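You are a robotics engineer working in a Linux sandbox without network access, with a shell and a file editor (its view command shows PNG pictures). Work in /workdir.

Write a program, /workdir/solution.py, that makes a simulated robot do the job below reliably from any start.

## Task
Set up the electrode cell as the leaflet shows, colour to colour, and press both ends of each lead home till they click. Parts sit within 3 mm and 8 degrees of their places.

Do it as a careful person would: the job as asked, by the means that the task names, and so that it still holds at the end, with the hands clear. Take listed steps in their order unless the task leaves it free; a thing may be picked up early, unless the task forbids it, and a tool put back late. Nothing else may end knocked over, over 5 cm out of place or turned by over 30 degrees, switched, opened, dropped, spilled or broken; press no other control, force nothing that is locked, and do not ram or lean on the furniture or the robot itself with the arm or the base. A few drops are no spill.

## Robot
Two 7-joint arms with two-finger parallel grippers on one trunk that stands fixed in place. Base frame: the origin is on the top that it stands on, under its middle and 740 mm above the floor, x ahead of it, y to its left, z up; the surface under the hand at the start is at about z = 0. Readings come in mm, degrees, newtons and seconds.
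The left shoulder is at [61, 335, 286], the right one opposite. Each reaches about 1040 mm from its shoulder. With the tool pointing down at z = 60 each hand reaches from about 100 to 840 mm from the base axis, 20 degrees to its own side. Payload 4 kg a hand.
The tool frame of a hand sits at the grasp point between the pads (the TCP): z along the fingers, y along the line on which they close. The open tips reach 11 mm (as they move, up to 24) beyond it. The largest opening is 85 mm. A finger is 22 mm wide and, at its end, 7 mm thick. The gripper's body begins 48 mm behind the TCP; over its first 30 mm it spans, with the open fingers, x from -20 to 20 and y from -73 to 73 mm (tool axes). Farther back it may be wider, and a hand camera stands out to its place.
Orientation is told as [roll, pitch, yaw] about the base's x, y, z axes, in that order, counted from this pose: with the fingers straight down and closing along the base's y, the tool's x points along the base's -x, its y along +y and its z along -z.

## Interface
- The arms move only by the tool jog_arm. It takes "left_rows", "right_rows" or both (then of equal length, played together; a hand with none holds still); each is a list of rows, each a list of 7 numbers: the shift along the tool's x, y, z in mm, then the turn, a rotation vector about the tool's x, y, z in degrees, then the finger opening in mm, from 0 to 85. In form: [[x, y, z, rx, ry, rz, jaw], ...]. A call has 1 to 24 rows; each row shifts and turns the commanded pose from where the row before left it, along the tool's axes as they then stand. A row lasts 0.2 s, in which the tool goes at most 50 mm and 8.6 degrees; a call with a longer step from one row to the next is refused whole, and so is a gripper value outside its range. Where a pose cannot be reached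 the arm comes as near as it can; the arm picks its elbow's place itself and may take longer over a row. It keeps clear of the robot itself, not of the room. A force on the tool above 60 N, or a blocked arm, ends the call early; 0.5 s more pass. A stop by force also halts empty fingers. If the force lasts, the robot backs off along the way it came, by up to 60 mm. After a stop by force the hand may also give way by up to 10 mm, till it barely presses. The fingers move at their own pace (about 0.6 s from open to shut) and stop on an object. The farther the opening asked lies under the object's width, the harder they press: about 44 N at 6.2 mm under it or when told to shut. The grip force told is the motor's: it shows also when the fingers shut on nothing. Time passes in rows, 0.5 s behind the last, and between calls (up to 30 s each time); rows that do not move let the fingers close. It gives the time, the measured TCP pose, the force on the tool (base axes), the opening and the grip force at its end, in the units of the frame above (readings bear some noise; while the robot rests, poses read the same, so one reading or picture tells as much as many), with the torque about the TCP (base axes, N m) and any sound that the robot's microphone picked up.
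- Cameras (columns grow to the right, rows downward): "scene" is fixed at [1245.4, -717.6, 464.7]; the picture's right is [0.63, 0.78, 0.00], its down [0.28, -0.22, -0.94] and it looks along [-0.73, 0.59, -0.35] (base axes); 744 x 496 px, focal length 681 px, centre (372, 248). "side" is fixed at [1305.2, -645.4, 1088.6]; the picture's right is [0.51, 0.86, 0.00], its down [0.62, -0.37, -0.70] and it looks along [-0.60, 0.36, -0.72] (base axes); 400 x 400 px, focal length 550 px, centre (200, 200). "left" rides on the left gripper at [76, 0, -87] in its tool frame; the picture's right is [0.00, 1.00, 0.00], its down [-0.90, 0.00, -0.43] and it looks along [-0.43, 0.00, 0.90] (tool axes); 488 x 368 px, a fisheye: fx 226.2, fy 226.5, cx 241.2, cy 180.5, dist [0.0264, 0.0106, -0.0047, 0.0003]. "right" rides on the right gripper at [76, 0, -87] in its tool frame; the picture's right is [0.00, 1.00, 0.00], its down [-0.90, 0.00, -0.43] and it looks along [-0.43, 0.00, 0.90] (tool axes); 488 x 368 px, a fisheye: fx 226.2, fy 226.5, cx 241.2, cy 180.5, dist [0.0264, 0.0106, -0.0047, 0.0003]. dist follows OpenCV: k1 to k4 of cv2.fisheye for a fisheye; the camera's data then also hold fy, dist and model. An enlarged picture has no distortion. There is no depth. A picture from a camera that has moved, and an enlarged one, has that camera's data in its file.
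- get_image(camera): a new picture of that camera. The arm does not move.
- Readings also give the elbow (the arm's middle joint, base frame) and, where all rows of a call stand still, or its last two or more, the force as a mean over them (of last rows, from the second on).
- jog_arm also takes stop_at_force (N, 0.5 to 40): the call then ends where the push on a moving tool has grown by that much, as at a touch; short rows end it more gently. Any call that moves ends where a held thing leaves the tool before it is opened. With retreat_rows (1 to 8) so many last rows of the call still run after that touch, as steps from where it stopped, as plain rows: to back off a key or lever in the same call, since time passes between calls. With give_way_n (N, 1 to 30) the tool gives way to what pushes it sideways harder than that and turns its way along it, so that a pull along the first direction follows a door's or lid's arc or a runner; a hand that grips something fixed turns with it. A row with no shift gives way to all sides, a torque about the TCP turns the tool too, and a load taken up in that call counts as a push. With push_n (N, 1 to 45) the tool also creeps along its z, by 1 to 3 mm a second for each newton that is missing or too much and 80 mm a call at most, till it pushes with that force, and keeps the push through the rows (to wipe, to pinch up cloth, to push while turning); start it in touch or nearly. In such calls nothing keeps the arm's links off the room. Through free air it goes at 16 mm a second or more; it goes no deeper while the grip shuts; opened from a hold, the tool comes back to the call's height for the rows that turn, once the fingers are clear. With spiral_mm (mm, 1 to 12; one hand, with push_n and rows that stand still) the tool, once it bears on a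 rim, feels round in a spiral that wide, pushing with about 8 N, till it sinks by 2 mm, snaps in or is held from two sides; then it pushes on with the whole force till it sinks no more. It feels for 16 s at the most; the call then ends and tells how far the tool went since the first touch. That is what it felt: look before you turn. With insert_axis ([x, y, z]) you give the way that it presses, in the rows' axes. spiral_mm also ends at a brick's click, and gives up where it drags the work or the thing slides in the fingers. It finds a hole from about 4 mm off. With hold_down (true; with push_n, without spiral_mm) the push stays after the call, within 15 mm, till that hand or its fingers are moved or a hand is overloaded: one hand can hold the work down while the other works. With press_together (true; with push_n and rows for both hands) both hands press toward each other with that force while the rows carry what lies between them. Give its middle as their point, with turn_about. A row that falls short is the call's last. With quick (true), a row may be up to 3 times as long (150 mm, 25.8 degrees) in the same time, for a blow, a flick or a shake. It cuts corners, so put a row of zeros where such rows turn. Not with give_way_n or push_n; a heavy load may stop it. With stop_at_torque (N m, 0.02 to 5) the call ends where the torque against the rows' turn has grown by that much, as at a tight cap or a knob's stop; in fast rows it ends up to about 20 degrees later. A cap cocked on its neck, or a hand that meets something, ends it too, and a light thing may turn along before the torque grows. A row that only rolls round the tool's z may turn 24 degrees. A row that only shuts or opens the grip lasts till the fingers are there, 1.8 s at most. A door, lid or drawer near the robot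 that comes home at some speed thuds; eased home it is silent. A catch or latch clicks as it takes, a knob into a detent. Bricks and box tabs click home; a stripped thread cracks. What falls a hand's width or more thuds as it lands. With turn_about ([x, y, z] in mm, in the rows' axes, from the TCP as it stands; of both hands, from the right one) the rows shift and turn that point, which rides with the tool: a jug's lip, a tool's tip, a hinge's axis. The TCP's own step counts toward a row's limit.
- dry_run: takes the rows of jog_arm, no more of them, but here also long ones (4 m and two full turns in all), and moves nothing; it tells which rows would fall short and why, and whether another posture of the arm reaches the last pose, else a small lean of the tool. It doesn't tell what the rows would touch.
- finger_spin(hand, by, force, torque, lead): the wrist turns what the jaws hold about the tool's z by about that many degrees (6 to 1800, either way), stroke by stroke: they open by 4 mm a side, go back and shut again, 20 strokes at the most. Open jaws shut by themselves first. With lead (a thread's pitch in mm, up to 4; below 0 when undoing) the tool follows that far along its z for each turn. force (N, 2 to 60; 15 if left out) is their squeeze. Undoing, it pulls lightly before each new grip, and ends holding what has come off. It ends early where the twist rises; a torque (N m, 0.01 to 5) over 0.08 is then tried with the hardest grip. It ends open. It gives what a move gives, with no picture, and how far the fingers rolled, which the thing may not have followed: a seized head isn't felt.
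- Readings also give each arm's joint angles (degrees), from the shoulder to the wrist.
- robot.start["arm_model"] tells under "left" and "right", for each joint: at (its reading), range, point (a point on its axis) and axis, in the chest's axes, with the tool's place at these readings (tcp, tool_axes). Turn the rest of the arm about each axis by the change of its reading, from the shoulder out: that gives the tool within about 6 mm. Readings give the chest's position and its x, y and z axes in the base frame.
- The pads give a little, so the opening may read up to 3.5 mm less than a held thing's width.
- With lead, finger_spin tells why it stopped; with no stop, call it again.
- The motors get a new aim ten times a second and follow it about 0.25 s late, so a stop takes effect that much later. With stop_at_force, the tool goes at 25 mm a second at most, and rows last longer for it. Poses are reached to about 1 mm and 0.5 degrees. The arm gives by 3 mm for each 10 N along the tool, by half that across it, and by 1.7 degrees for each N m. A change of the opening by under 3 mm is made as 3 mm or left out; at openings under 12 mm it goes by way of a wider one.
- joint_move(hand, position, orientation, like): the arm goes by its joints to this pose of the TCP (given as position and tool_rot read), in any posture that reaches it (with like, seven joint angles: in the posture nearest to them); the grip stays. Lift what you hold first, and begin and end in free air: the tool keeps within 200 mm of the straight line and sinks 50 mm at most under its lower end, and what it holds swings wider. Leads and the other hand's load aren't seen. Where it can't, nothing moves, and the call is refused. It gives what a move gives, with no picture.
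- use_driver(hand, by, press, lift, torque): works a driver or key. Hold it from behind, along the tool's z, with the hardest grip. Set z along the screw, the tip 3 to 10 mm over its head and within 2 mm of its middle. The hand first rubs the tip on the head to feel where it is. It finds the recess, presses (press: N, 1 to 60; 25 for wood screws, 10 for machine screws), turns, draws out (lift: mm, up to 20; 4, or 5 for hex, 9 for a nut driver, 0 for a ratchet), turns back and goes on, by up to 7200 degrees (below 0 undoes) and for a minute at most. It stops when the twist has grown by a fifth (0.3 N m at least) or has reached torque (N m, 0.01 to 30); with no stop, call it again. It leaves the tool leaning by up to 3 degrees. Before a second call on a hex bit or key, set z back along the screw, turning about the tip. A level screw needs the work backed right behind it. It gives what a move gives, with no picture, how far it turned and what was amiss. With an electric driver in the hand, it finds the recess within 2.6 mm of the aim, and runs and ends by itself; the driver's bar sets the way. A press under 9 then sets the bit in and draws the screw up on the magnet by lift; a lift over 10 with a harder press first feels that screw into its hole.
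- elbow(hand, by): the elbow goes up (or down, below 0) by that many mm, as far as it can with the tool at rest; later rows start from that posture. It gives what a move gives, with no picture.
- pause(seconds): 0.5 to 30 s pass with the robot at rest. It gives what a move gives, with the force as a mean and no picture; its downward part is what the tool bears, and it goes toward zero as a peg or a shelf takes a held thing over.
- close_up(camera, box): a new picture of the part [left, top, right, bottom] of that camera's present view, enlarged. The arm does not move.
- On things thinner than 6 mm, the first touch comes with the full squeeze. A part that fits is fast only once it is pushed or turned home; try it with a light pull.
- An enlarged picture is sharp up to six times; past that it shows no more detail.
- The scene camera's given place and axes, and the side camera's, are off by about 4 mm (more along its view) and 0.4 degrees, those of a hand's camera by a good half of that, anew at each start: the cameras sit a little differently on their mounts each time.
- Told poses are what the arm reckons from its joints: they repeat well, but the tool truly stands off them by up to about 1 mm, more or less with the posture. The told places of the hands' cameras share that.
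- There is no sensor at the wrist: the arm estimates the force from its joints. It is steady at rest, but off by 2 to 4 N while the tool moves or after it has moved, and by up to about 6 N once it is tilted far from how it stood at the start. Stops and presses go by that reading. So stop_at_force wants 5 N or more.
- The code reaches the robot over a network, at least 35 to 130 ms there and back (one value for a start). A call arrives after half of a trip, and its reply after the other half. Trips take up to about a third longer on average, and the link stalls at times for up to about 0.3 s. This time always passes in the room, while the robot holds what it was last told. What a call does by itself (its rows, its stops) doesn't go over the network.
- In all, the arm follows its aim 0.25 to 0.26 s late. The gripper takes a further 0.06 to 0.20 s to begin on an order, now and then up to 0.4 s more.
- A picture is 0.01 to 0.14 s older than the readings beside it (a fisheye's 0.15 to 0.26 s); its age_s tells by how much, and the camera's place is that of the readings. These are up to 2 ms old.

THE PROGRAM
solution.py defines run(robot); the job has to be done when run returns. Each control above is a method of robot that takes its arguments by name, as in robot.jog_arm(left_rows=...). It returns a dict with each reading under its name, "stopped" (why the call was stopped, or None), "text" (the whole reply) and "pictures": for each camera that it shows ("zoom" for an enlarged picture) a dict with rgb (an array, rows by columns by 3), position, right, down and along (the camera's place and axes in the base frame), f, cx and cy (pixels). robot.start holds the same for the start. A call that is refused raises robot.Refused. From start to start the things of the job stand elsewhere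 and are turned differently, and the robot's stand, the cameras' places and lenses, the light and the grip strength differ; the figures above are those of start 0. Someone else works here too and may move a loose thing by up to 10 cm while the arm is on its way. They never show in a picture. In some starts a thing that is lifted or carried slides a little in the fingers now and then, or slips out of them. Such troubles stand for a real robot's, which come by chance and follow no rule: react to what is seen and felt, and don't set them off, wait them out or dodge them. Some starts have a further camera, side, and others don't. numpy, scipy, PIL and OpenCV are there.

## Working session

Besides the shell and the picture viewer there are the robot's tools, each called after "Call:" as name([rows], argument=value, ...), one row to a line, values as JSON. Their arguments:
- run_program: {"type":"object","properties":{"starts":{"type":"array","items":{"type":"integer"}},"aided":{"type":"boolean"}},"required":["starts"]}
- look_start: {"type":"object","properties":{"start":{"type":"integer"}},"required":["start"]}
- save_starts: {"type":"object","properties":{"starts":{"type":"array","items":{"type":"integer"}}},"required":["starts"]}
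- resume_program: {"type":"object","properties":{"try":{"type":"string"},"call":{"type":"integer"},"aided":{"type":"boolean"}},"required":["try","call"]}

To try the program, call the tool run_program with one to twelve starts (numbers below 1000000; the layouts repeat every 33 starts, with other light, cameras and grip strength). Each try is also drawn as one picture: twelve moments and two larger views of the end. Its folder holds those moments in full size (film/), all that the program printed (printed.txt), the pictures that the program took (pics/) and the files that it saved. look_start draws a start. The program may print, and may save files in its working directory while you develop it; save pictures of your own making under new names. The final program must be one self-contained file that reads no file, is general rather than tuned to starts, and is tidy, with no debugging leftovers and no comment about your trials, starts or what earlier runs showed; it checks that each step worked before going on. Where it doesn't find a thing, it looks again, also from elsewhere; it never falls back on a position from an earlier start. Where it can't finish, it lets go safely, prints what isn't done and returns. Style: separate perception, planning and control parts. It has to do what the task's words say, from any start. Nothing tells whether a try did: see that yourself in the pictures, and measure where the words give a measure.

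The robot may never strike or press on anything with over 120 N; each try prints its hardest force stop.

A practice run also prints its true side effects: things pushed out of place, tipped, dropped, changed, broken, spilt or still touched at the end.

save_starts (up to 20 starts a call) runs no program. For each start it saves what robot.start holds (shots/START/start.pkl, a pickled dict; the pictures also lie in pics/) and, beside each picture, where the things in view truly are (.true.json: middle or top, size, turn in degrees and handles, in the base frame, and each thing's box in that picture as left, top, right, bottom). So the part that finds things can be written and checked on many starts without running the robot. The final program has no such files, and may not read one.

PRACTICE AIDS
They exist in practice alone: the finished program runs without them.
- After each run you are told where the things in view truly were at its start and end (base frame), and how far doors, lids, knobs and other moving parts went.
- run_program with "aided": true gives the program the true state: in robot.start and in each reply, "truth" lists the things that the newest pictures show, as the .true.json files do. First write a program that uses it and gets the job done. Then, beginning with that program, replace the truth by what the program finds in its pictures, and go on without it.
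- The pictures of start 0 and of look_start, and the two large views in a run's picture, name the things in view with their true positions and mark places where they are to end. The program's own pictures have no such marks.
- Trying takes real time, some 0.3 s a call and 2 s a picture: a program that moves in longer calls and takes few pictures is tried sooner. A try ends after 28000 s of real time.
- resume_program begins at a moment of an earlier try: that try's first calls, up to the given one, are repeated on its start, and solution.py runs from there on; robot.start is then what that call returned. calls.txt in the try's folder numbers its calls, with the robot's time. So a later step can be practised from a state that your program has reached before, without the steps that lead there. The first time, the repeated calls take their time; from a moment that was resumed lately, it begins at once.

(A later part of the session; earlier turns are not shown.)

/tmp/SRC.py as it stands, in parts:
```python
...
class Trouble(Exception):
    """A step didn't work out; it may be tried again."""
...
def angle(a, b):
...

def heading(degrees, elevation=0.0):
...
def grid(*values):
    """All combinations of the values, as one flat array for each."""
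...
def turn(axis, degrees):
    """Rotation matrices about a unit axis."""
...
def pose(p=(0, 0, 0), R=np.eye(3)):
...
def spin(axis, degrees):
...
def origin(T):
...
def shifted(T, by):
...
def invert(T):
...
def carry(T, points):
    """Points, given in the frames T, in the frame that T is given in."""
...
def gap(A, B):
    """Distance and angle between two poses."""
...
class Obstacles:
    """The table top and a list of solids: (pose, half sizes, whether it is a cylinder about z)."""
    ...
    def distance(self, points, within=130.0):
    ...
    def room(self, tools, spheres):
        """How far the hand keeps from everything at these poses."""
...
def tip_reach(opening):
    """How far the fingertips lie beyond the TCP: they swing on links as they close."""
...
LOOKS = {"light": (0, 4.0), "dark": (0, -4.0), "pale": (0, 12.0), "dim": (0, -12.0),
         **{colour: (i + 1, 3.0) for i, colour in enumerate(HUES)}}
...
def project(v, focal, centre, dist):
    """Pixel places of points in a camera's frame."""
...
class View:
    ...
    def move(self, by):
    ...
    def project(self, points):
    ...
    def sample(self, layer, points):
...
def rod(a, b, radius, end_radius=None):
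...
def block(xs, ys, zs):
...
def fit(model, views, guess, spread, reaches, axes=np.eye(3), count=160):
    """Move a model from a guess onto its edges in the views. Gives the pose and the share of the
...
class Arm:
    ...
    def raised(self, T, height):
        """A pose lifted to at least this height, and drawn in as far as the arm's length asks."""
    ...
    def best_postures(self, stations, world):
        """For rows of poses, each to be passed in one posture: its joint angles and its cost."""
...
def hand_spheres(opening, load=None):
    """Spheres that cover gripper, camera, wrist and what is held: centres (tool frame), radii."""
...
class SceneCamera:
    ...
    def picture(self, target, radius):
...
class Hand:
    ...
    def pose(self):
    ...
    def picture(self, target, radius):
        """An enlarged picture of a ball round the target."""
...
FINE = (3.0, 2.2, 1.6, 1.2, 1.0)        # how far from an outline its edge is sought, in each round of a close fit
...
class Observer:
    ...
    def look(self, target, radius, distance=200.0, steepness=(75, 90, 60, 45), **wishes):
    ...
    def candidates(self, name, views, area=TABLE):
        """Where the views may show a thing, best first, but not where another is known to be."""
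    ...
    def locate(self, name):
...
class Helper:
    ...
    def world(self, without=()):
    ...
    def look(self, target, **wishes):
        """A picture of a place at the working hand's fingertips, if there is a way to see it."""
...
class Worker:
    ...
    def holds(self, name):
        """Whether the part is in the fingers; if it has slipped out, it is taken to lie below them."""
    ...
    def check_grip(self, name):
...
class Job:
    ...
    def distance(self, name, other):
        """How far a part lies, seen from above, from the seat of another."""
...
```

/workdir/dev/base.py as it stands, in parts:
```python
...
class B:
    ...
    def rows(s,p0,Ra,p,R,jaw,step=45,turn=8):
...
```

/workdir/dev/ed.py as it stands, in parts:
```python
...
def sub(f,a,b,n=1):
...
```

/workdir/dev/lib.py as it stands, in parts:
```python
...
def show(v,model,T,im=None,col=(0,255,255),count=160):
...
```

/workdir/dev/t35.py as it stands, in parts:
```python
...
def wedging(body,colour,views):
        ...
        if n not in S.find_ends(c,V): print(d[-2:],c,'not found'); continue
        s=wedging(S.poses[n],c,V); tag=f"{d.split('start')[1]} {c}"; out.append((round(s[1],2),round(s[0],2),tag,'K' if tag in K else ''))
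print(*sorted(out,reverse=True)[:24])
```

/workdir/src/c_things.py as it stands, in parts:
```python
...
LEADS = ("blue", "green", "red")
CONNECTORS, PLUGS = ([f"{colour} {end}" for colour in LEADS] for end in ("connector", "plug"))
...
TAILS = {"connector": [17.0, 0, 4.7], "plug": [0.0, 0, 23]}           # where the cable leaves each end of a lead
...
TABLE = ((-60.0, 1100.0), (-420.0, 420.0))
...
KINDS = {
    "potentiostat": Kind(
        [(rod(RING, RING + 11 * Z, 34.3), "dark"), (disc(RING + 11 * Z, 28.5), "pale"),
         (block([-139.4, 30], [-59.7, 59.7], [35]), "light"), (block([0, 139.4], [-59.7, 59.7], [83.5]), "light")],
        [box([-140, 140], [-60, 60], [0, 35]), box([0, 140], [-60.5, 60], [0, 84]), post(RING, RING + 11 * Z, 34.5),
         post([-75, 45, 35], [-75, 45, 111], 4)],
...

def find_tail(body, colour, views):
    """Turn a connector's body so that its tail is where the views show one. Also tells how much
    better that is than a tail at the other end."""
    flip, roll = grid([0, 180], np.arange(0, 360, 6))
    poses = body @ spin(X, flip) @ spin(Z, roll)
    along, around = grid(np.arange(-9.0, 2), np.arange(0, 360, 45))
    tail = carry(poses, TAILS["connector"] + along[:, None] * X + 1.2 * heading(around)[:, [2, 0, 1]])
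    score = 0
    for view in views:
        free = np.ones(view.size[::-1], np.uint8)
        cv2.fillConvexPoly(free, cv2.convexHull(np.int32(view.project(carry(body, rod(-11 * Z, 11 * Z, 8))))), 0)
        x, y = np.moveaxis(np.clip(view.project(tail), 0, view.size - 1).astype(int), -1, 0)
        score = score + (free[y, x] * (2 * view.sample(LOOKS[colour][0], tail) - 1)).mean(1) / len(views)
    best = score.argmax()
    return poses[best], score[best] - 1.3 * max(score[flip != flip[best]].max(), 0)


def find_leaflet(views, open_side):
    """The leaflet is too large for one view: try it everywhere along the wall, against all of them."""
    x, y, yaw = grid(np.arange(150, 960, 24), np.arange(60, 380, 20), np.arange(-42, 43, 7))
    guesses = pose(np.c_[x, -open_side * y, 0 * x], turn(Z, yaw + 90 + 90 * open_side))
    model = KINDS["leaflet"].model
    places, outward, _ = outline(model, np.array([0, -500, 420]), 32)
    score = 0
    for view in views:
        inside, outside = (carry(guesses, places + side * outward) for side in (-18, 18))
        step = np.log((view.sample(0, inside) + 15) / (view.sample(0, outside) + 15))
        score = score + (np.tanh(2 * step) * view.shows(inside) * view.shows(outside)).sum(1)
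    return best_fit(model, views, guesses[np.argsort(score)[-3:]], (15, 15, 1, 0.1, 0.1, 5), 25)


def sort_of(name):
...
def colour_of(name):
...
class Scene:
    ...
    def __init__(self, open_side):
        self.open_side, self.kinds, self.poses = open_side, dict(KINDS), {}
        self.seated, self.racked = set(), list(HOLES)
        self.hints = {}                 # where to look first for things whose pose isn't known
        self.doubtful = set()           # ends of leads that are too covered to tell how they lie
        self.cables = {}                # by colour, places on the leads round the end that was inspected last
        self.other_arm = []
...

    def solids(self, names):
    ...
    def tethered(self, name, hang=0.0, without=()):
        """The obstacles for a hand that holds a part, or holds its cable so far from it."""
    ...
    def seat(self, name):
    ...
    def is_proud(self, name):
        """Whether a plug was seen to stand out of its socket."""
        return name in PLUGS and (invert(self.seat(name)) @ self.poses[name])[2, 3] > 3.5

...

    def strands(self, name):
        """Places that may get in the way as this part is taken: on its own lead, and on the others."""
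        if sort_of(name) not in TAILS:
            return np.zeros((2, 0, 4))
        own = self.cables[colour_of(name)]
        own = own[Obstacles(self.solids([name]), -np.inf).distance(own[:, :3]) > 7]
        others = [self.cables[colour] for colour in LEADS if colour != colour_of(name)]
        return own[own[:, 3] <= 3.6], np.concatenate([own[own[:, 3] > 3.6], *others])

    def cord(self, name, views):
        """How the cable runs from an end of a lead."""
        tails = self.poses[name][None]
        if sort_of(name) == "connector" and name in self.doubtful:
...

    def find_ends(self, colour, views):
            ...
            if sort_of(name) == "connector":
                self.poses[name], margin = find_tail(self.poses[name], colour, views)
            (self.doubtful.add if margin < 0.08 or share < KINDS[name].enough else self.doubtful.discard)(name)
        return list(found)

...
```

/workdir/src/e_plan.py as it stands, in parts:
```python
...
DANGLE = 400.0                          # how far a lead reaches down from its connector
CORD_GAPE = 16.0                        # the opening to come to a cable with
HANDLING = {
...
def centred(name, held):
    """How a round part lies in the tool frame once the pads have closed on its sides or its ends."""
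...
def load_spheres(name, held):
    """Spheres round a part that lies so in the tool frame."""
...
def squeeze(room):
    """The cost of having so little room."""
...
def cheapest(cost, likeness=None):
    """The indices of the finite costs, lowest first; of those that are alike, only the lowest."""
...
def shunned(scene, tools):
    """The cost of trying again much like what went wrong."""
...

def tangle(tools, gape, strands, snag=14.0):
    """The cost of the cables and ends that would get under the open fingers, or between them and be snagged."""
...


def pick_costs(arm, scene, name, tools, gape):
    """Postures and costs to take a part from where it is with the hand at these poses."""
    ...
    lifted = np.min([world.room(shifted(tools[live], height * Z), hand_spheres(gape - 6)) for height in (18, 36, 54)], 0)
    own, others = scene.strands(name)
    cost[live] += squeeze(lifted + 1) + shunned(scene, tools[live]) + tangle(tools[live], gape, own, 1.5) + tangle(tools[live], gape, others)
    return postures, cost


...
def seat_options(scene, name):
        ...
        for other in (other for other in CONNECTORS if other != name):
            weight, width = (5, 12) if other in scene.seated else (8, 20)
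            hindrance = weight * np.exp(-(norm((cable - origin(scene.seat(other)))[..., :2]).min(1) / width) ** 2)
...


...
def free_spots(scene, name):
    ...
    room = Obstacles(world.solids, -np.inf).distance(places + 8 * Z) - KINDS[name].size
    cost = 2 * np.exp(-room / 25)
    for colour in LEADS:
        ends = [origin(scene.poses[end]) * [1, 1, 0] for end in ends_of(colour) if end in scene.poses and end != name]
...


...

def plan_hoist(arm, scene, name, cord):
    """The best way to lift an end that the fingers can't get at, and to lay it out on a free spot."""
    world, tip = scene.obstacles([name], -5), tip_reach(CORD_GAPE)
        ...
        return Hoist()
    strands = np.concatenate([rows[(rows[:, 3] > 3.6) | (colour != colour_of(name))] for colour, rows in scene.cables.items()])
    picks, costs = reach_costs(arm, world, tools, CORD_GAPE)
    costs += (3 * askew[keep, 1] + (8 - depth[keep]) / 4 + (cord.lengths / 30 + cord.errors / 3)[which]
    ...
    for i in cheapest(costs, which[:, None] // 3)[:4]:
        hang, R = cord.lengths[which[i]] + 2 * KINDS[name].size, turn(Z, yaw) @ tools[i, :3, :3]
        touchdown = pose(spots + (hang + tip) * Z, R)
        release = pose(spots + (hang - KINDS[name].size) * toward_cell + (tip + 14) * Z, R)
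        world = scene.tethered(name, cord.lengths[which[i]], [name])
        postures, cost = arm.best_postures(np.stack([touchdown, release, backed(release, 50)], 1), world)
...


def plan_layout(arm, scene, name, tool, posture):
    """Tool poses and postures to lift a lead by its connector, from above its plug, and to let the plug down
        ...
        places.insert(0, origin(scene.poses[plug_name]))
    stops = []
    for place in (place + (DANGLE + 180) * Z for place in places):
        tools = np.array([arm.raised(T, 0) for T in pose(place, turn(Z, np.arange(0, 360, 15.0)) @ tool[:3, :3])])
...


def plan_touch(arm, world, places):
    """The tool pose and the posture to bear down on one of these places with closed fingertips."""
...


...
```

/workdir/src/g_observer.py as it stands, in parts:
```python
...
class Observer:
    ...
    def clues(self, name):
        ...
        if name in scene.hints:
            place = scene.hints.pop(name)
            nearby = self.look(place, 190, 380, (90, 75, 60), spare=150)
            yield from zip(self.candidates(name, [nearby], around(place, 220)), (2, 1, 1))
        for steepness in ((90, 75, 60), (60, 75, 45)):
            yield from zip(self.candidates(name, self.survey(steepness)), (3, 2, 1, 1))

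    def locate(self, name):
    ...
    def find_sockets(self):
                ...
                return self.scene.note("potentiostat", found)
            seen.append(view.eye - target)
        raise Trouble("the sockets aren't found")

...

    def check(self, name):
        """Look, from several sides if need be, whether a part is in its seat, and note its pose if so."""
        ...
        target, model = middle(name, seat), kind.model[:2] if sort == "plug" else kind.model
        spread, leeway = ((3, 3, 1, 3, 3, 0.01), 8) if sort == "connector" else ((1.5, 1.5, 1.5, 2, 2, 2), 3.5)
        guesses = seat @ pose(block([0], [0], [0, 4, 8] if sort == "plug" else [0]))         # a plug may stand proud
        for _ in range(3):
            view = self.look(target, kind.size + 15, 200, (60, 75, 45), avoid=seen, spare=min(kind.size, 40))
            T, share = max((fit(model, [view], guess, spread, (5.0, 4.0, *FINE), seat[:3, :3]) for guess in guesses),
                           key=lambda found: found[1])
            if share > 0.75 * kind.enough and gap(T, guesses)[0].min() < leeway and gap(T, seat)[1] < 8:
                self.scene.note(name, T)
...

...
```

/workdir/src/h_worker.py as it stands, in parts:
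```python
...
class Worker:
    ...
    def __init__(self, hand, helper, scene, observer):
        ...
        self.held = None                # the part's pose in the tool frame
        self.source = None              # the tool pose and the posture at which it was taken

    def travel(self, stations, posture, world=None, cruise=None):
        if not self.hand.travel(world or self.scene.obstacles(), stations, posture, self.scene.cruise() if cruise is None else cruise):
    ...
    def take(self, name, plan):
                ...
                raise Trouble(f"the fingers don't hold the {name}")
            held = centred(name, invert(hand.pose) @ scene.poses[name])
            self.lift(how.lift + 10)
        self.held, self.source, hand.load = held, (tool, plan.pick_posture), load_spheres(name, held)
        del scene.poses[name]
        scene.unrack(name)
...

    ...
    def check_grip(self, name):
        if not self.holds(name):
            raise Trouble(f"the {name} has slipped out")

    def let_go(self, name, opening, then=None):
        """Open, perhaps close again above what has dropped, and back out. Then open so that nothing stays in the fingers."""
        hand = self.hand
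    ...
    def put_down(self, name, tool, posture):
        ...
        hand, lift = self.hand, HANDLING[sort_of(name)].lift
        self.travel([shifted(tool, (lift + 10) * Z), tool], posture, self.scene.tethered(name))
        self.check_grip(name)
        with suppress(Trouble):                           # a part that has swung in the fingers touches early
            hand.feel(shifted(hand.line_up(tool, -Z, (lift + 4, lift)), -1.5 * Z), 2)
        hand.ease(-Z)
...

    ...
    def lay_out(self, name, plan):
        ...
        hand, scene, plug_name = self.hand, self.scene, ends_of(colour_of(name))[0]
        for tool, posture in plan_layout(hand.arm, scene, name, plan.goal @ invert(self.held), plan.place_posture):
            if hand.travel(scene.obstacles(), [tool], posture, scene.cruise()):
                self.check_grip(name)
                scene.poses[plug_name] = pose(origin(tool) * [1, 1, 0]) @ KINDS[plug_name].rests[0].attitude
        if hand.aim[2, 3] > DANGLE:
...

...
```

```bash
cd /workdir && cat > /tmp/e1.py <<'EOF'
exec(open('/workdir/dev/ed.py').read())
# --- perception
s=open('src/c_things.py').read()
a=s.index('def find_tail('); b=s.index('def find_leaflet(')
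s=s[:a]+'''def stub_scores(body, colour, views, stubs):
    """How well the views bear out a cable, from -1 to 1, on each of these rows of places beside a connector's body."""
    score = 0
    for view in views:
        free = np.ones(view.size[::-1], np.uint8)
        cv2.fillConvexPoly(free, cv2.convexHull(np.int32(view.project(carry(body, rod(-11 * Z, 11 * Z, 8))))), 0)
        x, y = np.moveaxis(np.clip(view.project(stubs), 0, view.size - 1).astype(int), -1, 0)
        cables = sum((1 + (lead == colour)) * view.sample(LOOKS[lead][0], stubs) for lead in LEADS)
        score = score + (free[y, x] * (cables - 1)).mean(1) / len(views)
    return score


def find_tail(body, colour, views):
    """Turn a connector's body so that its tail is where the views show one. Also tells how much
    better that is than a tail at the other end."""
    flip, roll = grid([0, 180], np.arange(0, 360, 6))
    poses = body @ spin(X, flip) @ spin(Z, roll)
    along, around = grid(np.arange(-9.0, 2), np.arange(0, 360, 45))
    score = stub_scores(body, colour, views, carry(poses, TAILS["connector"] + along[:, None] * X + 1.2 * heading(around)[:, [2, 0, 1]]))
    best = score.argmax()
    return poses[best], score[best] - 1.3 * max(score[flip != flip[best]].max(), 0)


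def is_wedged(body, colour, views):
    """Whether a cable leaves its connector on two opposite sides: it is then folded back under the body."""
    roll, station, slant = grid(np.arange(0, 360, 10), np.arange(-9.0, 10, 2), [-30, 0, 30])
    roots = 7.5 * heading(roll) + station[:, None] * Z
    score = stub_scores(body, colour, views, carry(body, roots[:, None] + np.arange(1.5, 11)[:, None] * heading(roll, slant)[:, None]))
    return score[angle(heading(roll), heading(roll[score.argmax()])) > 120].max() > 0.3


'''+s[b:]
open('src/c_things.py','w').write(s)
sub('c','''        self.cables = {} ''','''        self.wedged = set()             # connectors that lie on a tight fold of their cable
        self.cables = {} ''')
sub('c','''                self.poses[name], margin = find_tail(self.poses[name], colour, views)
''','''                self.poses[name], margin = find_tail(self.poses[name], colour, views)
                (self.wedged.add if is_wedged(self.poses[name], colour, views) else self.wedged.discard)(name)
''')
s=open('src/c_things.py').read()
a=s.index('    def strands('); b=s.index('    def cord(')
s=s[:a]+'''    def strands(self, name):
        """Places on the leads that may get in the way as this part is taken, with the cost of snagging them.
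        The least tug at a cable that hangs from the cell pulls the lid off."""
        if sort_of(name) not in TAILS:
            return []
        own = self.cables[colour_of(name)]
        own = own[Obstacles(self.solids([name]), -np.inf).distance(own[:, :3]) > 7]
        return [(own[own[:, 3] <= 3.6], 1.5), (own[own[:, 3] > 3.6], 14),
                *((self.cables[colour], 60 if f"{colour} connector" in self.seated else 14) for colour in LEADS if colour != colour_of(name))]

'''+s[b:]
open('src/c_things.py','w').write(s)
sub('c','''        """Whether a plug was seen to stand out of its socket."""
        return name in PLUGS and (invert(self.seat(name)) @ self.poses[name])[2, 3] > 3.5''',
'''        """Whether an end of a lead was seen to stand out of its seat."""
        return (invert(self.seat(name)) @ self.poses[name])[2, 3] > (3.5 if name in PLUGS else 2.5)''')
# --- planning
s=open('src/e_plan.py').read()
a=s.index('def tangle('); b=s.index('def pick_costs(')
s=s[:a]+'''def tangle(tools, gape, strands):
    """The cost of the cables and ends that would get under the open fingers, or between them and be snagged."""
    cost = np.zeros(len(tools))
    for places, snag in strands:
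        local, radii = carry(invert(tools), places[:, :3]), places[:, 3]
        behind = tip_reach(gape) + 1 + radii - local[..., 2]
        x, y = abs(local[..., 0]) - radii, abs(local[..., 1]) - radii - gape / 2
        within = (behind > 0) & (x < np.interp(behind, [36, 46], [12, 22]))
        between, under = within & (y < 0), within & (y > -2 * radii) & (y < np.interp(behind, [0, 8, 38, 48], [8, 14, 15, 36]))
        flat, thick = places[:, 2] < 4.5, radii > 3.6
        cost += np.maximum(between * np.where(flat, min(0.3 * snag, 5), snag),
                           under * np.where(thick, 12, np.where(flat, 1, max(3, snag / 6)))).max(-1, initial=0)
    return cost


'''+s[b:]
open('src/e_plan.py','w').write(s)
sub('e','''    own, others = scene.strands(name)
    cost[live] += squeeze(lifted + 1) + shunned(scene, tools[live]) + tangle(tools[live], gape, own, 1.5) + tangle(tools[live], gape, others)''',
'''    cost[live] += squeeze(lifted + 1) + shunned(scene, tools[live]) + tangle(tools[live], gape, scene.strands(name))''')
sub('e','''def plan_hoist(arm, scene, name, cord):
    """The best way to lift an end that the fingers can't get at, and to lay it out on a free spot."""''',
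'''def plan_hoist(arm, scene, name, cord, whole=False):
    """The best way to lift an end that the fingers can't get at, and to lay it out on a free spot;
    or to lift the whole lead from there, and to lay out its other end."""''')
sub('e','''    strands = np.concatenate([rows[(rows[:, 3] > 3.6) | (colour != colour_of(name))] for colour, rows in scene.cables.items()])
''','''    own = scene.cables[colour_of(name)]
    strands = [(own[own[:, 3] > 3.6], 14), *scene.strands(name)[2:]]
''')
sub('e','''        hang, R = cord.lengths[which[i]] + 2 * KINDS[name].size, turn(Z, yaw) @ tools[i, :3, :3]
''','''        length, R = cord.lengths[which[i]], turn(Z, yaw) @ tools[i, :3, :3]
        hang = DANGLE - length if whole else length + 2 * KINDS[name].size
''')
sub('e','''        world = scene.tethered(name, cord.lengths[which[i]], [name])''','''        world = scene.tethered(name, length, [name])''')
sub('e','''def plan_layout(arm, scene, name, tool, posture):''','''def plan_layout(arm, scene, name, held, plan):''')
s=open('src/e_plan.py').read()
a=s.index('    stops = []\n'); b=s.index('def plan_touch(')
s=s[:a]+'''    stops, over_origin = [], shifted(plan.goal, -carry(plan.goal, DROOP)) @ invert(held)
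    for place in (place + (DANGLE + 180) * Z for place in places):
        wished = pose(place, turn(Z, np.arange(0, 360, 15.0))) @ over_origin
        tools = np.array([arm.raised(T, 0) for T in wished])
        postures, cost = arm.best_postures(np.stack([tools, shifted(tools, -190 * Z)], 1), world)
        cost += gap(tools, wished)[0] / 30 + abs(postures - plan.place_posture).max(1) + squeeze(world.room(tools, hand_spheres(15)) / 4)
        stops += [(tools[i], postures[i]) for i in cheapest(cost)[:1]]
    return stops


'''+s[b:]
open('src/e_plan.py','w').write(s)
sub('e','''CORD_GAPE = 16.0 ''','''DROOP = np.array([32.0, 0, 0])          # where it hangs then, in the connector's frame
CORD_GAPE = 16.0 ''')
sub('e','''        weight, width = (5, 12) if other in scene.seated else (8, 20)''','''        weight, width = (5, 12) if other in scene.seated else (14, 18)''')
sub('e','''    cost = 2 * np.exp(-room / 25)
''','''    cost = 2 * np.exp(-room / 25) + (name not in PLUGS) * np.exp((abs(places[:, 1]) - TABLE[1][1] + 90) / 30)
''')
# --- worker
sub('h','''plan_layout(hand.arm, scene, name, plan.goal @ invert(self.held), plan.place_posture):''','''plan_layout(hand.arm, scene, name, self.held, plan):''')
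sub('h','''pose(origin(tool) * [1, 1, 0]) @ KINDS[plug_name]''','''pose(carry(tool @ self.held, DROOP) * [1, 1, 0]) @ KINDS[plug_name]''')
sub('h','''        self.source = None              # the tool pose and the posture at which it was taken
''','''        self.source = None              # the tool pose and the posture at which it was taken
        self.width = 0.0                # and the opening then
''')
sub('h','''        self.held, self.source, hand.load = held, (tool, plan.pick_posture), load_spheres(name, held)
''','''        self.held, self.source, hand.load = held, (tool, plan.pick_posture), load_spheres(name, held)
''')
sub('h','''            held = centred(name, invert(hand.pose) @ scene.poses[name])
''','''            held, self.width = centred(name, invert(hand.pose) @ scene.poses[name]), min(hand.opening, how.width)
''')
sub('h','''            raise Trouble(f"the {name} has slipped out")
''','''            raise Trouble(f"the {name} has slipped out")
        if name != "magnet" and self.hand.opening < self.width - 2:
            raise Trouble(f"the {name} has slid to the edge of the pads")
''')
sub('h','''posture, self.scene.tethered(name))
        self.check_grip(name)
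        with suppress(Trouble): ''','''posture, self.scene.tethered(name))
        if not self.holds(name):
            raise Trouble(f"the {name} has slipped out")
        with suppress(Trouble): ''')
# --- observer
sub('g','''            place = scene.hints.pop(name)
''','''            place = scene.hints.pop(name)
''')
sub('g','''            yield from zip(self.candidates(name, [nearby], around(place, 220)), (2, 1, 1))
''','''            yield from zip(self.candidates(name, [nearby], around(place, 220)), (2, 1, 1))
            if sort_of(name) in TAILS:
                yield pose(place), 1
''')
sub('g','''            seen.append(view.eye - target)
        raise Trouble("the sockets aren't found")''','''            seen.append(view.eye - target)
        self.locate("potentiostat")''')
sub('g','''        spread, leeway = ((3, 3, 1, 3, 3, 0.01), 8) if sort == "connector" else ((1.5, 1.5, 1.5, 2, 2, 2), 3.5)
        guesses = seat @ pose(block([0], [0], [0, 4, 8] if sort == "plug" else [0]))         # a plug may stand proud
        for _ in range(3):
            view = self.look(target, kind.size + 15, 200, (60, 75, 45), avoid=seen, spare=min(kind.size, 40))
            T, share = max((fit(model, [view], guess, spread, (5.0, 4.0, *FINE), seat[:3, :3]) for guess in guesses),
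                           key=lambda found: found[1])
''','''        spread, leeway = ((3, 3, 2, 3, 3, 0.01), 8) if sort == "connector" else ((1.5, 1.5, 1.5, 2, 2, 2), 3.5)
        guesses = seat @ pose(block([0], [0], {"plug": [0, 4, 8], "connector": [0, 6, 12, 18]}.get(sort, [0])))     # an end may stand proud
        for _ in range(3):
            view = self.look(target, kind.size + 15, 200, (60, 75, 45), avoid=seen, spare=min(kind.size, 40))
            views = [view, *self.side_views(target)] if sort == "connector" else [view]
            T, share = max((fit(model, views, guess, spread, (5.0, 4.0, *FINE), seat[:3, :3]) for guess in guesses),
                           key=lambda found: found[1])
''')
sub('g','''    def check(self, name):''','''    def side_views(self, target):
        """A picture of a place on the cell from the side, moved so that it shows the lid where that is; none if it doesn't show."""
        view, lid = self.scene_camera.picture(target - 30 * Z, 65), self.scene.poses["lid"]
        found, share = fit(KINDS["lid"].model, [view], lid, (3, 3, 3, 0.01, 0.01, 0.01), (5.0, 4.0, *FINE))
        view.move(origin(lid - found))
        return [view] if share > 0.25 else []

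    def check(self, name):''')
EOF
python3 /tmp/e1.py && cat dev/ed.py && python3 - <<'EOF'
import re
s=open('/workdir/dev/t35.py').read()
s=s.replace("s=wedging(S.poses[n],c,V)","s=(0,float(n in S.wedged))")
open('/tmp/t.py','w').write(s)
EOF
python3 /tmp/t.py '045*' '043*' '042_start[345][0-9]' '032*' | cut -c1-500; ls runs/042_start40/v | tail -30 | tr '\n' ' '
```

```text
import glob
def _p(f): return glob.glob(f'/workdir/src/{f}_*.py')[0] if len(f)==1 else '/workdir/'+f
def sub(f,a,b,n=1):
    f=_p(f); s=open(f).read(); assert s.count(a)>=1,(f,a); assert n==0 or s.count(a)==n,(f,a,s.count(a)); open(f,'w').write(s.replace(a,b))
def between(f,a,b,new):
    f=_p(f); s=open(f).read(); i=s.index(a); j=s.index(b,i+1) if b else len(s); open(f,'w').write(s[:i]+new+s[j:])
38 green not found
t5 green not found
(1.0, 0, '38 green', 'K') (1.0, 0, '28 blue', 'K') (1.0, 0, '27 green', 'K') (1.0, 0, '26 blue', 'K') (1.0, 0, '23 green', 'K') (1.0, 0, '20 red', 'K') (0.0, 0, '8 red', '') (0.0, 0, '8 green', '') (0.0, 0, '8 blue', '') (0.0, 0, '50 red', '') (0.0, 0, '50 green', '') (0.0, 0, '50 blue', '') (0.0, 0, '5 red', '') (0.0, 0, '5 blue', '') (0.0, 0, '48 red', '') (0.0, 0, '48 green', '') (0.0, 0, '48 blue', '') (0.0, 0, '44 red', '') (0.0, 0, '44 green', '') (0.0, 0, '44 blue', '') (0.0, 0, '42 red',
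v0527_inspect-glass.pkl v0530_inspect-glass.pkl v0533_inspect-glass.pkl v0536_inspect-glass.pkl v0539_inspect-glass.pkl v0542_inspect-potentiostat.pkl v0545_inspect-potentiostat.pkl v0548_check-glass.pkl v0551_survey-.pkl v0554_survey-.pkl v0557_survey-.pkl v0560_survey-.pkl v0563_inspect-glass.pkl v0566_inspect-glass.pkl v0569_inspect-glass.pkl v0572_inspect-glass.pkl v0575_inspect-glass.pkl v0578_inspect-glass.pkl v0581_inspect-glass.pkl v0584_survey-.pkl v0587_survey-.pkl v0590_survey-.pkl v0593_survey-.pkl v0596_inspect-glass.pkl v0599_inspect-glass.pkl v0602_inspect-glass.pkl v0605_inspect-glass.pkl v0608_inspect-glass.pkl v0611_inspect-glass.pkl v0614_inspect-glass.pkl 
```

```bash
cd /workdir; wc -l src/*.py; cat src/i_job.py
```

```text
   197 src/a_geometry.py
   290 src/b_view.py
   318 src/c_things.py
   238 src/d_motion.py
   422 src/e_plan.py
   202 src/f_hand.py
   317 src/g_observer.py
   308 src/h_worker.py
   170 src/i_job.py
  2462 total


# ======================================================================================
# The job
# ======================================================================================

class Job:
    ATTEMPTS = 8

    def __init__(self, robot):
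        link = Link(robot)
        open_side = np.sign(robot.start["pictures"]["scene"]["position"][1])
        self.hand, other_hand = (Hand(link, name) for name in ("left", "right")[::int(open_side)])
        self.scene = Scene(open_side)
        self.observer = Observer(self.hand, self.scene)
        self.helper = Helper(other_hand, self.hand, self.scene)
        self.worker = Worker(self.hand, self.helper, self.scene, self.observer)

    def prepare(self):
        """Take the other arm out of the way and get to know the table."""
        scene, observer = self.scene, self.observer
        for hand in (self.helper.hand, self.hand):
            hand.go(hand.arm.raised(hand.aim, 380))
        self.helper.park()
        self.helper.hand.cast = self.hand.link.colour_cast(self.helper.hand.name)
        tiles = observer.survey()
        scene.note("leaflet", find_leaflet(tiles, scene.open_side)[0])
        observer.sketch(["potentiostat", "holder", "lid", "glass", "magnet", *PLUGS, *CONNECTORS], tiles)
        observer.locate("potentiostat")
        observer.calibrate()
        observer.locate("potentiostat")
        observer.align_scene_camera()
        observer.locate("holder")

    def rearrange(self, name, direct, toll):
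        """Move a part to a handier spot, if that saves more than the toll on the direct cost; tells whether it was moved."""
        scene, arm = self.scene, self.hand.arm
        if direct <= 5 + toll:
            return False
        poses, onward = handy_poses(arm, scene, name)
        fetch = plan_fetch(arm, scene, name, poses, onward)
        least, ideal = min(direct, fetch.cost + toll), max(onward.min(initial=20), 4) + toll
        if sort_of(name) in TAILS and least > ideal + 4:
            hoist = plan_hoist(arm, scene, name, self.observer.inspect_cord(name))
            if hoist.cost + ideal < least:
                self.worker.hoist(name, hoist)
                return True
        if least < direct:
            self.worker.fetch(name, fetch)
        return least < direct

    def pick(self, name):
        """Take a part so that it can be put in; one that lies awkwardly is first moved."""
        scene, arm, plan = self.scene, self.hand.arm, Plan()
        for toll in (2, 4, 6, np.inf):
            if name not in [f"{colour} electrode" for colour in scene.racked]:
                self.observer.locate(name)
            if name == "magnet" and not is_upright(scene.poses[name]):
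                self.worker.drag(*plan_topple(arm, scene))
                continue
            plan = Plan() if name in scene.doubtful and toll < np.inf else plan_install(arm, scene, name)
            if not self.rearrange(name, plan.cost, toll):
                break
            plan = Plan()
        if plan.cost == np.inf:
            raise Trouble(f"the hand can't get at the {name}")
        self.worker.take(name, plan)
        return plan

    def put_in(self, name, plan):
        """Put the held part in, at the third go if need be, each time in another way; tells whether it clicked."""
        try:
            for _ in range(2):
                with suppress(Trouble):
                    return self.worker.insert(name, plan)
                self.worker.check_grip(name)
                plan = self.worker.replan(name)
            return self.worker.insert(name, plan)
        finally:
            if name in CONNECTORS:
                self.helper.park()

    def centre_magnet(self):
        scene = self.scene
        for _ in range(10):
            if is_upright(scene.poses["magnet"]) and gap(scene.poses["magnet"], scene.seat("magnet"))[0] < 1.9:
                return
            self.worker.drag(*plan_nudge(self.hand.arm, scene))
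            if not self.observer.check("magnet"):
                break
        raise Trouble("the magnet doesn't get to the middle of the glass")

    def attempt(self, name, again):
        """One try at bringing a part to its seat. After a failed one, things may be elsewhere: even in their seats."""
        scene, observer, sort, clicked = self.scene, self.observer, sort_of(name), False
        if sort == "plug":
            observer.find_sockets()
        elif again and name == "glass":
            observer.locate("potentiostat")
        elif again and sort == "electrode" and scene.racked:
            observer.locate("holder")
        if not (again and observer.check(name)):
            plan = self.pick(name)
            if sort == "connector" and not scene.seated.intersection(ends_of(colour_of(name))):
                self.worker.lay_out(name, plan)
            clicked = self.put_in(name, plan)
            if not observer.check(name):
                raise Trouble(f"the {name} isn't in its seat")
        if sort in TAILS and (not clicked or scene.is_proud(name)):
            if not (self.worker.press_home(name) and observer.check(name)) or scene.is_proud(name):
                raise Trouble(f"the {name} doesn't click")
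        if name == "magnet":
            self.centre_magnet()
        scene.seated.add(name)
        scene.misses.clear()

    def install(self, names, urgency=lambda name: 0, failures=0):
        """Bring parts to their seats, the most urgent first, trying again after each trouble."""
        failures = dict.fromkeys(names, failures)
        while failures:
            name = min(failures, key=lambda one: (failures[one] // 2, -urgency(one)))
            try:
                self.attempt(name, failures[name] > 0)
                del failures[name]
            except Trouble:
                self.worker.put_back(name)
                failures[name] += 1
                if failures[name] == self.ATTEMPTS:
                    raise

    def distance(self, name, other):
        """How far a part lies, seen from above, from the seat of another."""
        known = name in self.scene.poses
        return norm(origin(self.scene.poses[name] - self.scene.seat(other))[:2]) if known else np.inf

    def connector_urgency(self, name):
        """First comes the one at the back, which the others would hem in; then the nearest, as a far lead is dragged across it."""
        return np.inf if HOLES[colour_of(name)][1] > 0 else -self.distance(name, name)

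    def plug_urgency(self, name):
        """First come plugs that another would cover; else the cables lie best if the nearest to the cell is first."""
        return -min(70, *(self.distance(name, other) for other in PLUGS if other != name)) - SOCKETS[colour_of(name)] / 100

    def do(self):
        scene = self.scene
        self.prepare()
        for name in SEATS:
            if sort_of(name) not in TAILS:
                self.install([name])
        self.install(CONNECTORS, self.connector_urgency)
        self.observer.sketch(PLUGS, self.observer.survey())
        self.install(PLUGS, self.plug_urgency)
        for name in CONNECTORS + PLUGS:
            if not self.observer.check(name) or scene.is_proud(name):
                scene.seated.remove(name)
                self.install([name], failures=1)

    def withdraw(self):
        """Take both hands well clear."""
        with suppress(Trouble):
            self.observer.stand_over(np.array([350, 200 * self.scene.open_side, 0.0]), 520, (90, 75, 60), spare=340)


def run(robot):
    job = Job(robot)
    try:
        job.do()
    except Trouble as trouble:
        print(f"Given up, as {trouble}. Not done:", ", ".join(name for name in SEATS if name not in job.scene.seated))
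    job.withdraw()
```

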